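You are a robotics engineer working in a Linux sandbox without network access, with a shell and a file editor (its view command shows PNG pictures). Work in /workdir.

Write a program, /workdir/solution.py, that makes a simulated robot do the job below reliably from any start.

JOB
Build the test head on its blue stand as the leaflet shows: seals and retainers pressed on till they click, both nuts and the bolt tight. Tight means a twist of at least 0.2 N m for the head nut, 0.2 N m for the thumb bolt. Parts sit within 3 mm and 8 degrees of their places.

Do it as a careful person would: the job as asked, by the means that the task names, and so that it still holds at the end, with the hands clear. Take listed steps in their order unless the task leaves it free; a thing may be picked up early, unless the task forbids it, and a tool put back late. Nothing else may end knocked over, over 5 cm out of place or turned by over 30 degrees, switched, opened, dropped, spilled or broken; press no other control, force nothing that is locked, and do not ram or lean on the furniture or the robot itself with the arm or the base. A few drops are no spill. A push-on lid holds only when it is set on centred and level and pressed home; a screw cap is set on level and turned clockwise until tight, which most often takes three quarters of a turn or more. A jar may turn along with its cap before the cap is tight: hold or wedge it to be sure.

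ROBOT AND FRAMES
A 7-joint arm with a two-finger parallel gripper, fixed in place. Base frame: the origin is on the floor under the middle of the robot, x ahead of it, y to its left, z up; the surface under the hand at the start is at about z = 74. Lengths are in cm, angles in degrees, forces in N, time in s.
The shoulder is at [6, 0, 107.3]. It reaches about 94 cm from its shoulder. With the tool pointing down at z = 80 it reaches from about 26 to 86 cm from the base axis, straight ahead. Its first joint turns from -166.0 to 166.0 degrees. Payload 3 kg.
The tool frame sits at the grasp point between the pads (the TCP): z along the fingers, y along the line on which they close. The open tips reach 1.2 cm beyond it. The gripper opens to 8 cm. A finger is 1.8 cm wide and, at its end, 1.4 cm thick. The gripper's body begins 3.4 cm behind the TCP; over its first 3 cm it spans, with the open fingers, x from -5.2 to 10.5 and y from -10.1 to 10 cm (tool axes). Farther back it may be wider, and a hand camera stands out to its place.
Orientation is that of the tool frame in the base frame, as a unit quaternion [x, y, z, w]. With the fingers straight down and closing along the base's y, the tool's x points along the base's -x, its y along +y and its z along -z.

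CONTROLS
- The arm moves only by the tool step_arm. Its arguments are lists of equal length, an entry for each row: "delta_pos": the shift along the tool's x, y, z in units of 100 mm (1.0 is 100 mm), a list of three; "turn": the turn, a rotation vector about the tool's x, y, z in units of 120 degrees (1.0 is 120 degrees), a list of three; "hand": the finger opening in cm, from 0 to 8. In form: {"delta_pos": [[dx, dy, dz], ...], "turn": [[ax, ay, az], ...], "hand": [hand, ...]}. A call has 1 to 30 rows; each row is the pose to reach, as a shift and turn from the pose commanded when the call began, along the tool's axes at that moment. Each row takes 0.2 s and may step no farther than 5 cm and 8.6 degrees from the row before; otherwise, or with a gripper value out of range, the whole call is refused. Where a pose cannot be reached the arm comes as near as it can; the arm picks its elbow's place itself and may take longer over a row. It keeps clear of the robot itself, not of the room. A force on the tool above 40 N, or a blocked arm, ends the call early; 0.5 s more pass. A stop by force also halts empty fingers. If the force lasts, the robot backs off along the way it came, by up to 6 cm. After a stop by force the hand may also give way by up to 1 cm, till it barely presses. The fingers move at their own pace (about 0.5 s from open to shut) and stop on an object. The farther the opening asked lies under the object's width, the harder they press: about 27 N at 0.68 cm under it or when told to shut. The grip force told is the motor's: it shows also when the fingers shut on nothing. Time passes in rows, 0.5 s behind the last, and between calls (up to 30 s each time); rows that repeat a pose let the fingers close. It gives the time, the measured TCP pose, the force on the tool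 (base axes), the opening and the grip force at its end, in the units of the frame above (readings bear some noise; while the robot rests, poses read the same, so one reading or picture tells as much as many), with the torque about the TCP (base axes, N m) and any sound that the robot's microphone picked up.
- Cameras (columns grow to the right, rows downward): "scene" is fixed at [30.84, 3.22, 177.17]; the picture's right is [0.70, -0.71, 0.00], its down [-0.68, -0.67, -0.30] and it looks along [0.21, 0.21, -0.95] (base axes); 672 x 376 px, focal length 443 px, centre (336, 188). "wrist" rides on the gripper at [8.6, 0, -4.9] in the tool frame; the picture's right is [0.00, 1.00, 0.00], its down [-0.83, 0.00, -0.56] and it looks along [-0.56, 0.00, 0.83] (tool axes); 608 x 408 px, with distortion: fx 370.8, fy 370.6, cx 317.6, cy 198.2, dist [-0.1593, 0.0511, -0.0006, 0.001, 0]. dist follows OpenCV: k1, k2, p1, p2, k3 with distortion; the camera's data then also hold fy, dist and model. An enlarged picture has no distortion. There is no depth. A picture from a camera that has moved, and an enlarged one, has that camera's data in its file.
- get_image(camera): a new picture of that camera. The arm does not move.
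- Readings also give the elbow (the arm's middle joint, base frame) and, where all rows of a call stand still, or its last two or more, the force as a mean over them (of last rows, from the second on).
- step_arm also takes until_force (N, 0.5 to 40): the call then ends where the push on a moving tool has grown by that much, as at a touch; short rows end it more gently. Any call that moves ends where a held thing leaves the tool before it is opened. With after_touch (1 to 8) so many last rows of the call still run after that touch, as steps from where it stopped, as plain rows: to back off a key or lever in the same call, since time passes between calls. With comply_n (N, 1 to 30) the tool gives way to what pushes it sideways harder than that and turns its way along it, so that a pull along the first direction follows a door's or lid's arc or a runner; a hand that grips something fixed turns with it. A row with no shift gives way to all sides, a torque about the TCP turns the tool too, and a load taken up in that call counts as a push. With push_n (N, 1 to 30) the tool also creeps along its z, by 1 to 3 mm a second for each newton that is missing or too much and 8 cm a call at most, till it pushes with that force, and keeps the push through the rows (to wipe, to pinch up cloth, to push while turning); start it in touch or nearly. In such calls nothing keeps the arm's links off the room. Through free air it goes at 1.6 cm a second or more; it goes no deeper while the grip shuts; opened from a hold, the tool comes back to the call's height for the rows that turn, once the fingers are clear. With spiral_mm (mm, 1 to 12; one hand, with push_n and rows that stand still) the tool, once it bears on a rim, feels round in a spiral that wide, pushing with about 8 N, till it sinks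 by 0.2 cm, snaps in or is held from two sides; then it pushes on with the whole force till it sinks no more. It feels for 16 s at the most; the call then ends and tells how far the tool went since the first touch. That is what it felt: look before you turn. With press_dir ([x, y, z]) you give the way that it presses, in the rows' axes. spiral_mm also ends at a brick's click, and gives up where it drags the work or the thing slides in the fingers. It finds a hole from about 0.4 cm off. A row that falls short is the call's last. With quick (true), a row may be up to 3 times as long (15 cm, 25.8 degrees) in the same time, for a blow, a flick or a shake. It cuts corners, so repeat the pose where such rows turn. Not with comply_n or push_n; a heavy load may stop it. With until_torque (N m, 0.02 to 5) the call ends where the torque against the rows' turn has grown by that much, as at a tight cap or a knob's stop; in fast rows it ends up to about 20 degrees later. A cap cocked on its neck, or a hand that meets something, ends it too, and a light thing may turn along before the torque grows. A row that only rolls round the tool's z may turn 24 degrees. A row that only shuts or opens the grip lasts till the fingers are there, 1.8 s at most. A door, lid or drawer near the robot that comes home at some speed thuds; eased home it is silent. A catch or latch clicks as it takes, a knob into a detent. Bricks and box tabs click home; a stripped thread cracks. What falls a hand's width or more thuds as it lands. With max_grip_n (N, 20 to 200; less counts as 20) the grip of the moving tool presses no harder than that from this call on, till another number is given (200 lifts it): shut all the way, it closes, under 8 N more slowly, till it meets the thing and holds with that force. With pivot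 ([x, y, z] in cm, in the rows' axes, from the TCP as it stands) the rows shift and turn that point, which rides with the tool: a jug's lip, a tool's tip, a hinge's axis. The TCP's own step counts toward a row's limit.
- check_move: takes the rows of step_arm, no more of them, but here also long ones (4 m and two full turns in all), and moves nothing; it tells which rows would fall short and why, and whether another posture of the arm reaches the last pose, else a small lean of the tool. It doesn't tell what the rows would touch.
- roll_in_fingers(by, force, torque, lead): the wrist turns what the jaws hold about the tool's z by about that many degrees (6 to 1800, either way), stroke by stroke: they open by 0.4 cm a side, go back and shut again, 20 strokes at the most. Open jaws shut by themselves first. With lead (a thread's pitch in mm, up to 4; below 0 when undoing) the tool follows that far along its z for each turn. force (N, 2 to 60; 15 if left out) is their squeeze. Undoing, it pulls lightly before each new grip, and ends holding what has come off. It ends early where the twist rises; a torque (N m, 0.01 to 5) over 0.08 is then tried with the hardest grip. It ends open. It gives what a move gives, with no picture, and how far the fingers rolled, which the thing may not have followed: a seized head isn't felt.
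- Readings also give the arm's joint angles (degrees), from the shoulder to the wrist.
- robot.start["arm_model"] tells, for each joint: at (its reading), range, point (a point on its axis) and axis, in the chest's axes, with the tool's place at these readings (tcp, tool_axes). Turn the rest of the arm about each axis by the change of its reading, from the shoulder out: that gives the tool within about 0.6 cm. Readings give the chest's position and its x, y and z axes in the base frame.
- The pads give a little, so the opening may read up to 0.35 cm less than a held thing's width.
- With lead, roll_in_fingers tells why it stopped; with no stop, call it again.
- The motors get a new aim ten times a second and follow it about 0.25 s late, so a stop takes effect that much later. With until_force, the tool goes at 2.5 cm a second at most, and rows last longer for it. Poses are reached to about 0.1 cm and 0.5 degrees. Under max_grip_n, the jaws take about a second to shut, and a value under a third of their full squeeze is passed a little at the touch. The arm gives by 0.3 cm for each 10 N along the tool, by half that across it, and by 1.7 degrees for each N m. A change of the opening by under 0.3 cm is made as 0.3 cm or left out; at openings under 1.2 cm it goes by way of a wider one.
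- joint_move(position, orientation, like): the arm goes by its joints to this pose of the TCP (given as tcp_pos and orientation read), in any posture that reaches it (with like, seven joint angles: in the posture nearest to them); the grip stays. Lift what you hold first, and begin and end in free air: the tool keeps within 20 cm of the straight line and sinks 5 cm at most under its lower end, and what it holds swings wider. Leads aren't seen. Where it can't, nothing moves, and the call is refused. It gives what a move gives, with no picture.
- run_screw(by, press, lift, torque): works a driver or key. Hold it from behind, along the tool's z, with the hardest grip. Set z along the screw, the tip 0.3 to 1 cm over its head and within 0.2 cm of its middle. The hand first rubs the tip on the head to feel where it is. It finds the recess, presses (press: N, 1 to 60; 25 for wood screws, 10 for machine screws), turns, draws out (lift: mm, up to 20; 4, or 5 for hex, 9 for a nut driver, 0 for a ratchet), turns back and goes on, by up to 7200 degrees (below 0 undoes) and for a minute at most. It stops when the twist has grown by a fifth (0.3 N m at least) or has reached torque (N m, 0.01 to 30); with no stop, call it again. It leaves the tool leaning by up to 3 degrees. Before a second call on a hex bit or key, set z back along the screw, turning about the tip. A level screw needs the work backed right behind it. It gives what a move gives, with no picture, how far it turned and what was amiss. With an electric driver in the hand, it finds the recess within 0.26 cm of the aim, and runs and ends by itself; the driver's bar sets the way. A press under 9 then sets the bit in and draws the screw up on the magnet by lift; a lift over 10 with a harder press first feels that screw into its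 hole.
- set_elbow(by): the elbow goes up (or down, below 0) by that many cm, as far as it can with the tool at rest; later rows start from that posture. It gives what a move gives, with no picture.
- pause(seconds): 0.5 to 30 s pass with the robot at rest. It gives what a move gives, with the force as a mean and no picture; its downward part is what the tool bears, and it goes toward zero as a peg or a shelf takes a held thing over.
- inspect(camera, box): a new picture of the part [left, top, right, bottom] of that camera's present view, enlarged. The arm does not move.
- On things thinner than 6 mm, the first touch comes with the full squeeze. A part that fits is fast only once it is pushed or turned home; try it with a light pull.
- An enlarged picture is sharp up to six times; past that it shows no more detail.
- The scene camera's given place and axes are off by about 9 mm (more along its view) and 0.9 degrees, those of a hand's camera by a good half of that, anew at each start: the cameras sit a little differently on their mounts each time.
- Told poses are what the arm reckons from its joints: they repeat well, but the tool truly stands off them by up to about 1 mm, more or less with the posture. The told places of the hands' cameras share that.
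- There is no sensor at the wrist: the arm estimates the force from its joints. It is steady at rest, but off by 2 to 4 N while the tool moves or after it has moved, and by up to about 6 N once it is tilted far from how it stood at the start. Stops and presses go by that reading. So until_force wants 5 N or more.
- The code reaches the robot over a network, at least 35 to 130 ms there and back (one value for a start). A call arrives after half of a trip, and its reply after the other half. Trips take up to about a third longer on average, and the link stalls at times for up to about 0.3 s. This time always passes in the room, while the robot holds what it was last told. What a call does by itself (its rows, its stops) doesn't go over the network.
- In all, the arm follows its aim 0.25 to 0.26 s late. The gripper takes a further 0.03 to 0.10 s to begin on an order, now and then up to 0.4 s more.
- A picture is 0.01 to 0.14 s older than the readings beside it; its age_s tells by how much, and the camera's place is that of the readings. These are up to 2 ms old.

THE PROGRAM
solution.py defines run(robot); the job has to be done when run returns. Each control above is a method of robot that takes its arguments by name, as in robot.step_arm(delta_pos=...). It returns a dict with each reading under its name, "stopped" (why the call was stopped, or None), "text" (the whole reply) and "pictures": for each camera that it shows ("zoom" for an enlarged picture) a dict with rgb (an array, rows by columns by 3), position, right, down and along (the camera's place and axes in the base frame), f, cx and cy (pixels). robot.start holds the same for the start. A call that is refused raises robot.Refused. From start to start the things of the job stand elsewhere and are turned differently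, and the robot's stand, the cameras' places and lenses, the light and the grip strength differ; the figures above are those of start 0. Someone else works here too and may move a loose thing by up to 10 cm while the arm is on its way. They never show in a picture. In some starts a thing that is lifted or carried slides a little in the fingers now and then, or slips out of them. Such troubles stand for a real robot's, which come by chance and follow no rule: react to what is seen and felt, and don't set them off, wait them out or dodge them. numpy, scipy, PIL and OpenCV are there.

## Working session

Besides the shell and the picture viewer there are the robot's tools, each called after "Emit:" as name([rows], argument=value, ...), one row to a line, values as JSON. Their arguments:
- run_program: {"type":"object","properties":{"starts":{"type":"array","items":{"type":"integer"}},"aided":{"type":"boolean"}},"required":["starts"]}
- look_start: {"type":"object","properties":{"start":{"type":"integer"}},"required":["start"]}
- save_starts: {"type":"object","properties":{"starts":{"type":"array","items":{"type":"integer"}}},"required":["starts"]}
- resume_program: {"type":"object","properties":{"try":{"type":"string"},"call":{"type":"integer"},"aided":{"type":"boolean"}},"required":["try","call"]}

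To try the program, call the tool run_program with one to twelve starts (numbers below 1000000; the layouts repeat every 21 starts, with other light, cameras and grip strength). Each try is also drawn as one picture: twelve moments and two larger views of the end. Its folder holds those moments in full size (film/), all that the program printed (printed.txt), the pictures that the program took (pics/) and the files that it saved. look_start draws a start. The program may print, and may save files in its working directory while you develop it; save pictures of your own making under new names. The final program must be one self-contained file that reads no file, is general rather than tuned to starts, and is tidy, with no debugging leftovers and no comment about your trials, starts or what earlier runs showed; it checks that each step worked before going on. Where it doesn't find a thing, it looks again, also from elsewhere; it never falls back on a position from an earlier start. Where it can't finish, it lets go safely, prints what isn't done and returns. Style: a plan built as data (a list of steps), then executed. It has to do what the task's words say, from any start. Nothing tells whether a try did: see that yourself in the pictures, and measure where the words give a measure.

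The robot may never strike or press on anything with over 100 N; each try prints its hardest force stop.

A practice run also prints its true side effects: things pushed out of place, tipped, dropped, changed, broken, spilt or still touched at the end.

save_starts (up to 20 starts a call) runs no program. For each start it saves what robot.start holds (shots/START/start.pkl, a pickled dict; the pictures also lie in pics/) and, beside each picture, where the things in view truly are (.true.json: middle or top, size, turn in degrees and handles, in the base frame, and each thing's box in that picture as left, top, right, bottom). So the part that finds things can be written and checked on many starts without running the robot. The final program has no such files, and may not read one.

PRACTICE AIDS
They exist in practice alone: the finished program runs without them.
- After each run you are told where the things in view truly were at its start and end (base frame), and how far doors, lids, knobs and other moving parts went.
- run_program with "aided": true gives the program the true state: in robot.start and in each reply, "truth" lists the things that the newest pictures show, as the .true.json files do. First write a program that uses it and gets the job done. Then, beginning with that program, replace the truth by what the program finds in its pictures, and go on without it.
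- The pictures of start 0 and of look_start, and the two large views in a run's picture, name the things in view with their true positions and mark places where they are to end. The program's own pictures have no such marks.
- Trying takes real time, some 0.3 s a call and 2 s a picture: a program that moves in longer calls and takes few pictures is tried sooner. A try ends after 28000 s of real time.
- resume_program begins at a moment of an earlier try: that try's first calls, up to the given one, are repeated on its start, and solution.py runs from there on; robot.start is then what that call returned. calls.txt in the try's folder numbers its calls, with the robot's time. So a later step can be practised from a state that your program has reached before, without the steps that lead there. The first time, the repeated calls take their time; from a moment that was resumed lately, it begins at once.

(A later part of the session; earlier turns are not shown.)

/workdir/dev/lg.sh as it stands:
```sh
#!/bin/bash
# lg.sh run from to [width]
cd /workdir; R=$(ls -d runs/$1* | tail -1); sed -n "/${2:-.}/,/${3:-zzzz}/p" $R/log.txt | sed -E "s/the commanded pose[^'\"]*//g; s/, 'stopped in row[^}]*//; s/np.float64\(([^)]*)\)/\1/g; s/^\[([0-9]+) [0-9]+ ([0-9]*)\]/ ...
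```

Emit:
run_program(starts=[9,11,21,23,25,26,28,37], aided=true)

```text
start 9: the program ran to its end; ended at 2235 s after 1111 calls; force stops 1, the hardest at 40 N; side effects: none; picture: runs/039_start9/film.png
truly, at the start (base frame, cm): bright intake valve middle [17.5, 41.1, 78.5], turned 57.0 degrees; black exhaust valve middle [12.7, 58.9, 78.5], turned -165.0 degrees; cylinder head middle [31.6, 58.0, 76.4], turned -53.0 degrees; spring seat middle [35.0, 26.9, 75.8], turned -45.0 degrees; valve spring middle [43.0, 9.3, 75.6], turned -149.0 degrees; lash cap middle [43.2, 54.2, 74.5], turned 164.0 degrees; spring seat middle [39.2, 31.1, 75.8], turned -45.0 degrees; valve spring middle [54.8, 1.4, 75.6], turned -2.0 degrees; lash cap middle [59.6, 11.5, 74.5], turned 98.0 degrees; rocker carrier middle [67.9, 18.1, 77.7], turned -139.0 degrees; stem seal middle [57.1, 23.8, 75.3], turned -57.0 degrees; spring retainer middle [15.5, 34.7, 74.5], turned 94.0 degrees; head nut middle [22.8, 74.4, 74.7], turned -160.0 degrees; stem seal middle [23.0, 29.1, 74.5], turned -139.0 degrees; spring retainer middle [67.1, 30.8, 74.5], turned -4.0 degrees; head nut middle [6.8, 60.6, 74.7], turned -34.0 degrees
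truly, at the end (base frame, cm): 
put intake spring retainer: it slipped in the fingers
put exhaust spring retainer: no spring retainer is to be seen
put exhaust spring retainer: no spring retainer is to be seen
put exhaust spring retainer: no spring retainer is to be seen
put exhaust spring retainer: no spring retainer is to be seen
put exhaust spring retainer: no spring retainer is to be seen
put exhaust spring retainer: no spring retainer is to be seen
put exhaust spring retainer: no spring retainer is to be seen
not done: put exhaust spring retainer, press exhaust spring retainer, put intake lash cap, put exhaust lash cap, put rocker carrier, put thumb bolt, tighten thumb bolt, withdraw

start 11: the program ran to its end; ended at 1293 s after 570 calls; force stops 0; side effects: none; picture: runs/039_start11/film.png
truly, at the start (base frame, cm): bright intake valve middle [36.9, 34.2, 78.5], turned -131.0 degrees; black exhaust valve middle [41.4, 51.8, 78.5], turned -157.0 degrees; cylinder head middle [27.2, 44.5, 76.4], turned 162.0 degrees; spring seat middle [55.6, 18.8, 75.8], turned -45.0 degrees; valve spring middle [74.1, 34.6, 75.6], turned 177.0 degrees; lash cap middle [52.7, 25.5, 74.5], turned -101.0 degrees; spring seat middle [59.9, 23.0, 75.8], turned -45.0 degrees; valve spring middle [68.2, 8.1, 76.4], turned -62.0 degrees; lash cap middle [46.3, 23.1, 74.5], turned -103.0 degrees; rocker carrier middle [64.6, 40.2, 77.7], turned -160.0 degrees; stem seal middle [63.6, 16.7, 75.3], turned 64.0 degrees; spring retainer middle [47.9, 30.1, 74.5], turned 97.0 degrees; head nut middle [44.2, 64.0, 74.7], turned 151.0 degrees; stem seal middle [42.4, 23.9, 74.5], turned 141.0 degrees; spring retainer middle [69.1, -5.8, 74.5], turned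 -47.0 degrees; head nut middle [21.4, 68.6, 74.7], turned 99.0 degrees
truly, at the end (base frame, cm): cylinder head middle [48.0, 41.0, 80.0], turned -45.0 degrees; spring seat middle [48.8, 38.8, 81.5], turned -50.0 degrees; valve spring middle [48.9, 38.9, 83.2], turned 158.0 degrees; lash cap middle [48.9, 38.9, 86.2], turned -85.0 degrees; spring seat middle [45.8, 41.8, 81.5], turned 9.0 degrees; valve spring middle [45.9, 41.8, 83.2], turned 5.0 degrees; lash cap middle [46.0, 41.8, 86.2], turned -88.0 degrees; rocker carrier middle [48.9, 41.8, 84.9], turned -45.0 degrees; spring retainer middle [45.9, 41.9, 85.0], turned 93.0 degrees; head nut middle [43.4, 45.7, 80.3], turned -159.0 degrees; spring retainer middle [48.9, 38.9, 85.0], turned 38.0 degrees; head nut middle [52.8, 36.3, 80.3], turned -33.0 degrees; thumb bolt middle [49.2, 42.2, 85.4], turned 177.0 degrees; leaflet middle [70.8, 64.2, 87.3], turned -38.0 degrees; kitting board middle [67.6, 18.0, 76.9], turned -45.0 degrees
done

start 21: the program ran to its end; ended at 1830 s after 1005 calls; force stops 1, the hardest at 40 N; side effects: none; picture: runs/039_start21/film.png
truly, at the start (base frame, cm): bright intake valve middle [48.2, 47.0, 78.5], turned -76.0 degrees; black exhaust valve middle [38.1, 31.9, 78.5], turned 86.0 degrees; cylinder head middle [29.8, 47.8, 76.4], turned -42.0 degrees; spring seat middle [59.3, 6.5, 75.8], turned -49.0 degrees; valve spring middle [67.7, 1.2, 76.4], turned 168.0 degrees; lash cap middle [81.8, 24.6, 74.5], turned 159.0 degrees; spring seat middle [63.9, 10.4, 75.8], turned -49.0 degrees; valve spring middle [83.4, 1.3, 76.4], turned 88.0 degrees; lash cap middle [64.8, 15.3, 75.3], turned 152.0 degrees; rocker carrier middle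 [54.4, 40.0, 77.7], turned -9.0 degrees; stem seal middle [57.1, -0.4, 74.5], turned 52.0 degrees; spring retainer middle [80.6, -4.2, 75.0], turned 41.0 degrees; head nut middle [42.3, 40.3, 74.7], turned 104.0 degrees; stem seal middle [57.6, -4.5, 74.5], turned -71.0 degrees; spring retainer middle [84.6, 28.5, 74.5], turned 60.0 degrees; head nut middle [45.9, 59.9, 74.7], turned 150.0 degrees
truly, at the end (base frame, cm): cylinder head middle [51.6, 30.3, 80.0], turned -45.0 degrees; spring seat middle [52.4, 28.2, 81.5], turned -34.0 degrees; valve spring middle [49.5, 31.2, 83.2], turned -178.0 degrees; valve spring middle [83.4, 1.3, 76.4], turned 88.0 degrees; rocker carrier middle [54.4, 40.0, 77.7], turned -9.0 degrees; spring retainer middle [80.6, -4.2, 75.0], turned 41.0 degrees; head nut middle [47.0, 35.1, 80.3], turned 71.0 degrees; spring retainer middle [84.6, 28.5, 74.5], turned 60.0 degrees; head nut middle [56.3, 25.7, 80.3], turned 37.0 degrees; thumb bolt middle [63.8, 30.3, 74.9], turned 13.0 degrees; kitting board middle [71.2, 4.9, 76.9], turned -49.0 degrees
put cylinder head: it slipped in the fingers
while recovering: it slipped in the fingers
tighten intake nut: the turning was stopped (stopped in row 18: the force on the tool passed its limit at 40 N (the readings are from after the stop); the commanded pose is now the measured one)
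put exhaust valve spring: no valve spring could be taken
put exhaust valve spring: no valve spring could be taken
put exhaust valve spring: no valve spring could be taken
put exhaust valve spring: no valve spring could be taken
put exhaust valve spring: no valve spring could be taken
put exhaust valve spring: no valve spring could be taken
put exhaust valve spring: no valve spring could be taken
not done: put exhaust valve spring, put intake spring retainer, press intake spring retainer, put exhaust spring retainer, press exhaust spring retainer, put intake lash cap, put exhaust lash cap, put rocker carrier, put thumb bolt, tighten thumb bolt, withdraw

start 23: the program ran to its end; ended at 1804 s after 812 calls; force stops 1, the hardest at 40 N; side effects: none; picture: runs/039_start23/film.png
truly, at the start (base frame, cm): bright intake valve middle [30.9, 31.6, 78.5], turned -138.0 degrees; black exhaust valve middle [46.5, 61.1, 78.5], turned 112.0 degrees; cylinder head middle [33.3, 45.2, 76.4], turned -17.0 degrees; spring seat middle [62.9, 5.0, 75.8], turned -45.0 degrees; valve spring middle [55.0, 7.1, 75.2], turned 51.0 degrees; lash cap middle [80.5, -19.1, 74.5], turned -86.0 degrees; spring seat middle [67.2, 9.2, 75.8], turned -45.0 degrees; valve spring middle [50.4, 15.9, 75.6], turned 33.0 degrees; lash cap middle [69.9, -11.9, 74.5], turned -81.0 degrees; rocker carrier middle [81.0, -3.8, 78.5], turned 8.0 degrees; stem seal middle [48.3, 22.7, 74.5], turned 13.0 degrees; spring retainer middle [85.7, -15.5, 74.5], turned 73.0 degrees; head nut middle [22.8, 34.5, 74.7], turned -49.0 degrees; stem seal middle [74.2, 7.4, 75.3], turned 136.0 degrees; spring retainer middle [67.9, 22.5, 74.5], turned -29.0 degrees; head nut middle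 [56.7, 48.2, 74.7], turned 53.0 degrees
truly, at the end (base frame, cm): cylinder head middle [55.1, 26.9, 80.0], turned -46.0 degrees; spring seat middle [55.9, 24.7, 81.5], turned -31.0 degrees; valve spring middle [56.0, 24.7, 83.2], turned 118.0 degrees; lash cap middle [56.0, 24.8, 86.2], turned -47.0 degrees; spring seat middle [53.0, 27.7, 81.5], turned -22.0 degrees; valve spring middle [53.1, 27.7, 83.2], turned 27.0 degrees; lash cap middle [53.1, 27.8, 86.2], turned -36.0 degrees; rocker carrier middle [56.0, 27.6, 84.9], turned -46.0 degrees; spring retainer middle [56.0, 24.8, 85.0], turned 27.0 degrees; head nut middle [50.5, 31.5, 80.3], turned -143.0 degrees; spring retainer middle [53.1, 27.8, 85.0], turned 33.0 degrees; head nut middle [59.8, 22.2, 80.3], turned -39.0 degrees; thumb bolt middle [56.4, 28.1, 85.4], turned 143.0 degrees; leaflet middle [83.2, 47.8, 87.3], turned -41.0 degrees; kitting board middle [75.0, 4.3, 76.9], turned -45.0 degrees
secure: the thumb bolt is not where it was seen
secure: no thumb bolt is to be seen
tighten intake nut: the turning was stopped (stopped in row 3: the force on the tool passed its limit at 40 N (the readings are from after the stop); the commanded pose is now the measured one)
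done

start 25: the program ran to its end; ended at 1394 s after 602 calls; force stops 1, the hardest at 55 N; side effects: none; picture: runs/039_start25/film.png
truly, at the start (base frame, cm): bright intake valve middle [10.0, 53.3, 78.5], turned 107.0 degrees; black exhaust valve middle [54.0, 42.7, 78.5], turned 148.0 degrees; cylinder head middle [29.5, 35.4, 76.4], turned 125.0 degrees; spring seat middle [54.7, 12.3, 75.8], turned -46.0 degrees; valve spring middle [89.9, 18.5, 75.6], turned 43.0 degrees; lash cap middle [57.2, 46.2, 74.5], turned 126.0 degrees; spring seat middle [59.0, 16.5, 75.8], turned -46.0 degrees; valve spring middle [47.0, 18.8, 75.6], turned 19.0 degrees; lash cap middle [82.4, 7.7, 74.6], turned 44.0 degrees; rocker carrier middle [77.9, 24.5, 77.7], turned 74.0 degrees; stem seal middle [55.9, 22.5, 74.5], turned 132.0 degrees; spring retainer middle [66.5, -9.5, 74.5], turned 57.0 degrees; head nut middle [18.3, 57.8, 74.7], turned 6.0 degrees; stem seal middle [56.2, 2.1, 74.5], turned 114.0 degrees; spring retainer middle [78.6, 2.0, 74.5], turned -114.0 degrees; head nut middle [35.7, 53.4, 74.7], turned 77.0 degrees
truly, at the end (base frame, cm): cylinder head middle [48.0, 33.9, 80.0], turned -45.0 degrees; spring seat middle [45.8, 34.8, 81.5], turned -42.0 degrees; valve spring middle [48.9, 31.8, 83.2], turned 115.0 degrees; lash cap middle [45.9, 34.8, 86.2], turned 131.0 degrees; spring seat middle [48.8, 31.9, 81.5], turned -41.0 degrees; valve spring middle [45.9, 34.8, 83.2], turned 15.0 degrees; lash cap middle [48.9, 31.9, 86.2], turned 22.0 degrees; rocker carrier middle [48.8, 34.8, 84.9], turned -45.0 degrees; spring retainer middle [45.9, 34.8, 85.0], turned 113.0 degrees; head nut middle [52.7, 29.3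, 80.3], turned -121.0 degrees; spring retainer middle [48.9, 31.8, 85.0], turned -80.0 degrees; head nut middle [43.4, 38.6, 80.3], turned -18.0 degrees; thumb bolt middle [49.2, 35.1, 85.4], turned 156.0 degrees; leaflet middle [74.6, 53.6, 87.3], turned -40.0 degrees; kitting board middle [66.7, 11.4, 76.9], turned -46.0 degrees
tighten intake nut: the turning was stopped (stopped in row 8: the force on the tool passed its limit at 55 N (the readings are from after the stop); the commanded pose is now the measured one)
done

start 26: the program ran to its end; ended at 1336 s after 604 calls; force stops 0; side effects: none; picture: runs/039_start26/film.png
truly, at the start (base frame, cm): bright intake valve middle [45.6, 75.3, 78.5], turned -23.0 degrees; black exhaust valve middle [36.2, 33.5, 78.5], turned -125.0 degrees; cylinder head middle [28.0, 56.0, 76.4], turned 100.0 degrees; spring seat middle [59.4, 8.5, 75.8], turned -45.0 degrees; valve spring middle [82.1, 19.1, 75.6], turned 99.0 degrees; spring seat middle [63.6, 12.7, 75.8], turned -45.0 degrees; valve spring middle [74.8, 26.3, 75.6], turned -29.0 degrees; rocker carrier middle [83.2, -10.1, 77.7], turned 163.0 degrees; stem seal middle [53.4, 3.6, 74.5], turned -58.0 degrees; spring retainer middle [48.1, 11.7, 74.5], turned -155.0 degrees; head nut middle [48.0, 43.2, 74.7], turned -81.0 degrees; stem seal middle [71.9, 6.2, 75.3], turned 74.0 degrees; spring retainer middle [46.4, 20.4, 74.5], turned -2.0 degrees; head nut middle [42.5, 46.1, 74.7], turned 158.0 degrees; thumb bolt middle [58.6, -4.0, 74.8], turned -41.0 degrees
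truly, at the end (base frame, cm): cylinder head middle [51.6, 30.4, 80.0], turned -45.0 degrees; spring seat middle [49.5, 31.2, 81.5], turned -39.0 degrees; valve spring middle [52.5, 28.3, 83.2], turned 93.0 degrees; lash cap middle [49.5, 31.3, 86.2], turned 13.0 degrees; spring seat middle [52.5, 28.3, 81.5], turned -51.0 degrees; valve spring middle [49.5, 31.3, 83.2], turned -39.0 degrees; lash cap middle [52.5, 28.3, 86.2], turned 44.0 degrees; rocker carrier middle [52.4, 31.2, 84.9], turned -45.0 degrees; spring retainer middle [52.5, 28.3, 85.0], turned -173.0 degrees; head nut middle [46.9, 35.1, 80.3], turned -32.0 degrees; spring retainer middle [49.5, 31.3, 85.0], turned 1.0 degrees; head nut middle [56.3, 25.7, 80.3], turned 54.0 degrees; thumb bolt middle [52.8, 31.6, 85.4], turned -140.0 degrees; leaflet middle [83.2, 46.1, 87.3], turned -53.0 degrees; kitting board middle [71.4, 7.8, 76.9], turned -45.0 degrees
done

start 28: the program ran to its end; ended at 1375 s after 601 calls; force stops 1, the hardest at 40 N; side effects: none; picture: runs/039_start28/film.png
truly, at the start (base frame, cm): bright intake valve middle [22.8, 54.7, 78.5], turned -129.0 degrees; black exhaust valve middle [37.8, 56.4, 78.5], turned 154.0 degrees; cylinder head middle [33.0, 81.0, 76.4], turned 137.0 degrees; spring seat middle [56.0, 16.9, 75.8], turned -45.0 degrees; valve spring middle [64.5, 48.0, 75.6], turned -59.0 degrees; lash cap middle [45.0, 33.4, 74.5], turned 133.0 degrees; spring seat middle [60.2, 21.2, 75.8], turned -45.0 degrees; valve spring middle [56.9, 6.5, 75.6], turned -36.0 degrees; lash cap middle [55.4, 51.8, 74.5], turned 147.0 degrees; rocker carrier middle [76.0, 16.7, 78.5], turned 157.0 degrees; stem seal middle [36.6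, 28.8, 74.5], turned -32.0 degrees; spring retainer middle [54.2, 28.8, 74.5], turned -105.0 degrees; head nut middle [38.5, 38.7, 74.7], turned -143.0 degrees; stem seal middle [59.3, 2.7, 74.5], turned -87.0 degrees; spring retainer middle [73.3, 36.6, 74.5], turned -178.0 degrees; head nut middle [48.9, 62.7, 74.7], turned -27.0 degrees
truly, at the end (base frame, cm): cylinder head middle [48.1, 41.0, 80.0], turned -45.0 degrees; spring seat middle [46.0, 41.8, 81.5], turned 5.0 degrees; valve spring middle [49.0, 39.0, 83.2], turned -104.0 degrees; lash cap middle [46.0, 41.9, 86.2], turned 125.0 degrees; spring seat middle [49.0, 39.0, 81.5], turned 9.0 degrees; valve spring middle [46.0, 41.8, 83.2], turned -26.0 degrees; lash cap middle [49.0, 38.9, 86.2], turned 161.0 degrees; rocker carrier middle [48.9, 41.8, 84.9], turned -45.0 degrees; spring retainer middle [46.0, 41.9, 85.0], turned -28.0 degrees; head nut middle [43.4, 45.7, 80.3], turned 131.0 degrees; spring retainer middle [49.0, 38.9, 85.0], turned 157.0 degrees; head nut middle [52.8, 36.3, 80.3], turned -120.0 degrees; thumb bolt middle [49.3, 42.2, 85.4], turned -169.0 degrees; leaflet middle [66.8, 66.6, 87.3], turned -43.0 degrees; kitting board middle [68.0, 16.3, 76.9], turned -45.0 degrees
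tighten intake nut: the turning was stopped (stopped in row 17: the force on the tool passed its limit at 40 N (the readings are from after the stop); the commanded pose is now the measured one)
done

start 37: the program ran to its end; ended at 1420 s after 614 calls; force stops 0; side effects: none; picture: runs/039_start37/film.png
truly, at the start (base frame, cm): bright intake valve middle [39.7, 50.5, 78.5], turned 57.0 degrees; black exhaust valve middle [55.2, 47.9, 78.5], turned -106.0 degrees; cylinder head middle [25.2, 71.8, 76.4], turned 1.0 degrees; spring seat middle [55.9, 19.1, 75.8], turned -45.0 degrees; valve spring middle [56.6, 31.9, 75.6], turned 142.0 degrees; lash cap middle [34.2, 28.2, 74.5], turned 18.0 degrees; spring seat middle [60.1, 23.3, 75.8], turned -45.0 degrees; valve spring middle [87.8, 12.7, 75.6], turned -63.0 degrees; lash cap middle [64.4, 52.3, 74.5], turned -161.0 degrees; rocker carrier middle [75.7, 32.0, 75.7], turned 136.0 degrees; stem seal middle [79.7, 0.4, 74.5], turned -151.0 degrees; spring retainer middle [69.2, 24.3, 75.3], turned -176.0 degrees; head nut middle [49.9, 65.9, 74.7], turned -22.0 degrees; stem seal middle [77.5, 38.3, 74.5], turned 115.0 degrees; spring retainer middle [59.6, 9.6, 74.9], turned 24.0 degrees; head nut middle [51.5, 56.8, 74.7], turned -142.0 degrees
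truly, at the end (base frame, cm): cylinder head middle [48.1, 41.0, 80.0], turned -45.0 degrees; spring seat middle [48.9, 38.9, 81.5], turned -52.0 degrees; valve spring middle [45.9, 41.9, 83.2], turned 169.0 degrees; lash cap middle [46.0, 41.9, 86.2], turned 24.0 degrees; spring seat middle [45.9, 41.9, 81.5], turned -50.0 degrees; valve spring middle [48.9, 39.0, 83.2], turned -16.0 degrees; lash cap middle [49.0, 39.0, 86.2], turned -155.0 degrees; rocker carrier middle [48.9, 41.8, 84.9], turned -45.0 degrees; spring retainer middle [46.0, 41.9, 85.0], turned -151.0 degrees; head nut middle [52.7, 36.4, 80.3], turned -125.0 degrees; spring retainer middle [48.9, 38.9, 85.0], turned -116.0 degrees; head nut middle [43.4, 45.7, 80.3], turned -77.0 degrees; thumb bolt middle [49.3, 42.2, 85.4], turned 149.0 degrees; leaflet middle [66.4, 69.9, 87.3], turned -44.0 degrees; kitting board middle [67.9, 18.4, 76.9], turned -45.0 degrees
done
```

View /workdir/runs/039_start37/film.png

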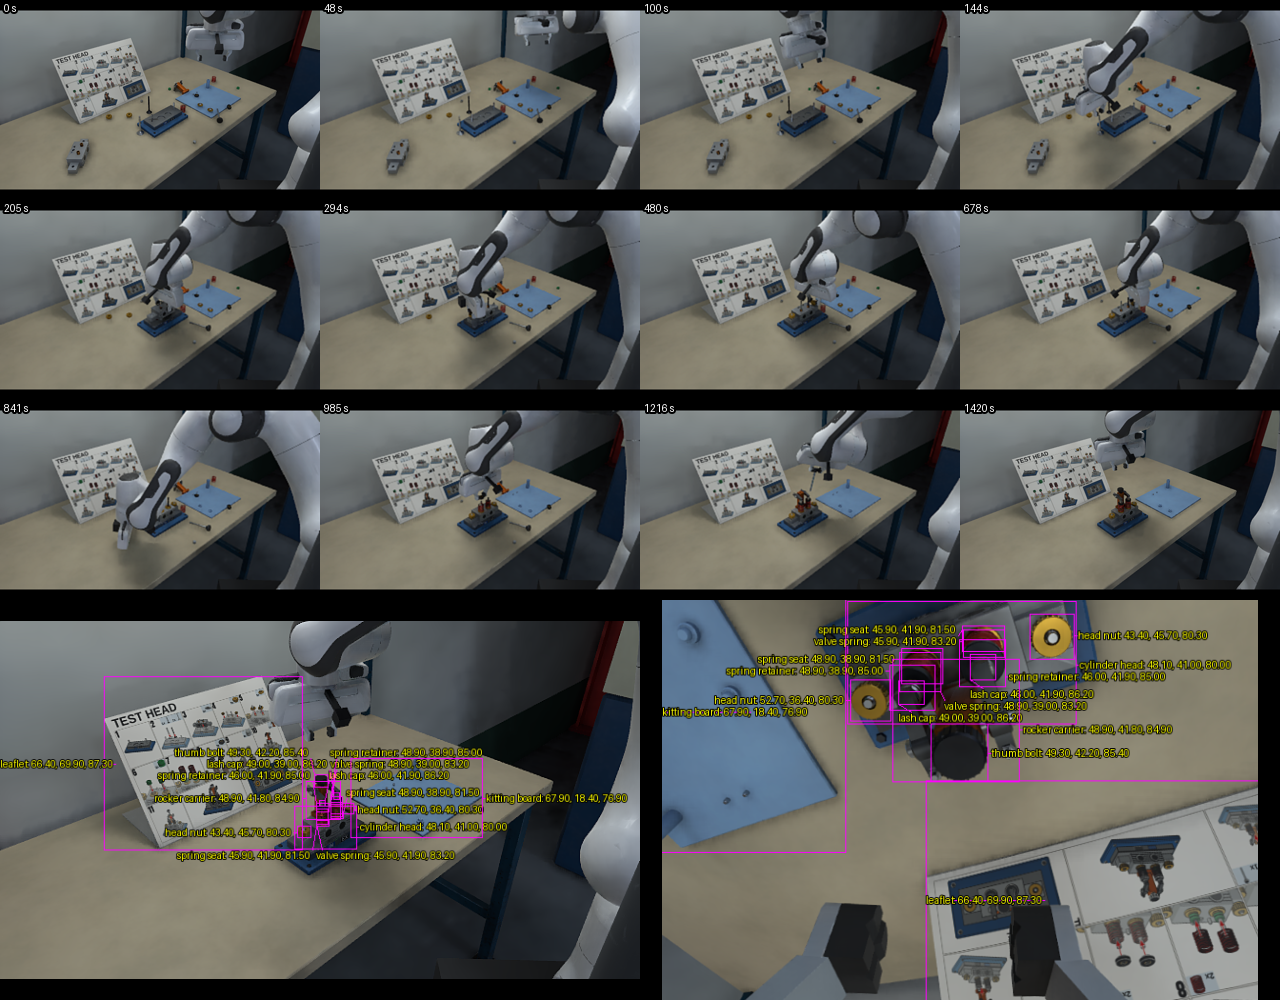

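```bash
cd /workdir; for s in 21 23 25 28; do echo "-- $s"; dev/lg.sh 039_start$s 'tighten intake nut 0' 'SAVED' 110 | grep -v "height\|drift" | head -16; done; grep -h "passed its limit" runs/039_start9/log.txt | cut -c1-200
```

```text
-- 21
156 075 ===== tighten intake nut 0
161 077 screw .768 [.2 .2 1.2] | err [-.03 -.16 -.01] t0
168 078 screw .553 [1.8 .8 .2] | err [-.03 -.16 -.02] t0
175 079 screw .367 [.9 1. 1.] | err [-.03 -.16 -.01] t0
182 080 screw .190 [1.8 . .1] | err [-.03 -.16 .01] t0
187 081 screw .074 [2.3 -.9 .7] | err [-.03 -.16 -.] t0
189 081 >> step_arm {'stopped': 'row 18: the force on the tool passed its limit at 40 N (the readings are from
189 081 TROUBLE the turning was stopped (stopped in row 18: the force on the tool passed its limit at 40 N (th
193 082 on axis head nut .73 .71 [-.01 .03 .11] lean .4 | err [-.07 -.16 .03] t0
193 082 ===== tighten intake nut 1
198 084 screw .039 [.2 .9 -.7] | err [-.03 -.14 -.04] t0
202 085 screw .040 [1.5 1.2 .9] | err [-.03 -.14 .07] t0
205 085 >> step_arm {'stopped': 'row 4: the torque grew by the amount asked'}
205 085 resists True 2.37 stopped in row 4: the torque grew by the amount asked; 
211 085 SAVED s07 call 211
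-- 23
316 158 ===== tighten intake nut 0
321 160 screw .763 [1. -.5 .9] | err [.01 -.01 -.01] t0
328 161 screw .545 [.6 -.5 -.5] | err [.01 -.01 -.03] t0
335 162 screw .345 [.3 -.8 -.1] | err [.01 -.01 -.03] t0
342 163 screw .162 [-.1 -.7 -.9] | err [.01 -.01 -.01] t0
346 163 >> step_arm {'stopped': 'row 3: the force on the tool passed its limit at 40 N (the readings are from 
346 163 TROUBLE the turning was stopped (stopped in row 3: the force on the tool passed its limit at 40 N (the
350 164 on axis head nut .74 .72 [-.02 -.03 .12] lean .2 | err [-.01 .01 .05] t0
350 164 ===== tighten intake nut 1
355 166 screw .121 [.7 -1.5 -.9] | err [-.05 -.01 .05] t0
359 167 screw .032 [.8 -.7 -.6] | err [-.05 -.01 -.04] t0
363 168 screw .002 [-.1 -.9 -.5] | err [-.05 -.01 .03] t0
366 168 >> step_arm {'stopped': 'row 4: the torque grew by the amount asked'}
366 168 resists True 2.39 stopped in row 4: the torque grew by the amount asked; 
372 168 SAVED s07 call 372
-- 25
152 069 ===== tighten intake nut 0
157 071 screw .753 [-.9 -.6 3.] | err [-.02 .05 -.02] t0
164 072 screw .571 [.2 .3 .] | err [-.02 .05 -.] t0
171 073 screw .351 [-1.9 .4 1.1] | err [-.02 .05 -.02] t0
178 074 screw .186 [-1.4 -.2 .4] | err [-.02 .05 .01] t0
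183 075 screw .091 [-.8 1.9 -.2] | err [-.02 .05 .02] t0
185 075 >> step_arm {'stopped': 'row 8: the force on the tool passed its limit at 55 N (the readings are from 
185 075 TROUBLE the turning was stopped (stopped in row 8: the force on the tool passed its limit at 55 N (the
189 076 on axis head nut .71 .72 [-.02 .05 .08] lean 1.0 | err [-.02 .09 .03] t0
189 076 ===== tighten intake nut 1
194 078 screw .059 [-.7 .1 .2] | err [-.01 .11 -.02] t0
198 079 screw -.006 [-.4 .6 -1.2] | err [-.01 .11 .03] t0
201 079 >> step_arm {'stopped': 'row 2: the torque grew by the amount asked'}
201 079 resists True 2.5 stopped in row 2: the torque grew by the amount asked; 
207 079 SAVED s07 call 207
-- 28
151 070 ===== tighten intake nut 0
156 072 screw .736 [-1.2 .4 -.7] | err [.08 .03 -.04] t0
163 073 screw .537 [.1 .7 -.7] | err [.08 .03 -.04] t0
170 074 screw .342 [1.2 .5 -1.6] | err [.08 .03 -.03] t0
177 075 screw .172 [.5 .1 .] | err [.08 .03 -.] t0
180 075 >> step_arm {'stopped': 'row 17: the force on the tool passed its limit at 40 N (the readings are from
180 075 TROUBLE the turning was stopped (stopped in row 17: the force on the tool passed its limit at 40 N (th
184 076 on axis head nut .76 .74 [-.01 .02 .21] lean 1.2 | err [.04 .07 -.01] t0
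184 076 ===== tighten intake nut 1
189 078 screw .081 [.5 .2 -1.2] | err [.09 .05 -.09] t0
193 079 screw .006 [.2 -.5 -2.7] | err [.09 .05 -.07] t0
197 080 screw -.025 [-.2 1.3 -2.2] | err [.09 .05 .02] t0
200 080 >> step_arm {'stopped': 'row 13: the torque grew by the amount asked'}
200 080 resists True 2.41 stopped in row 13: the torque grew by the amount asked; 
206 080 SAVED s07 call 206
[252 686 094]    >> step_arm {'stopped': 'row 4: the force on the tool passed its limit at 40 N (the readings are from after the stop)'} []
```

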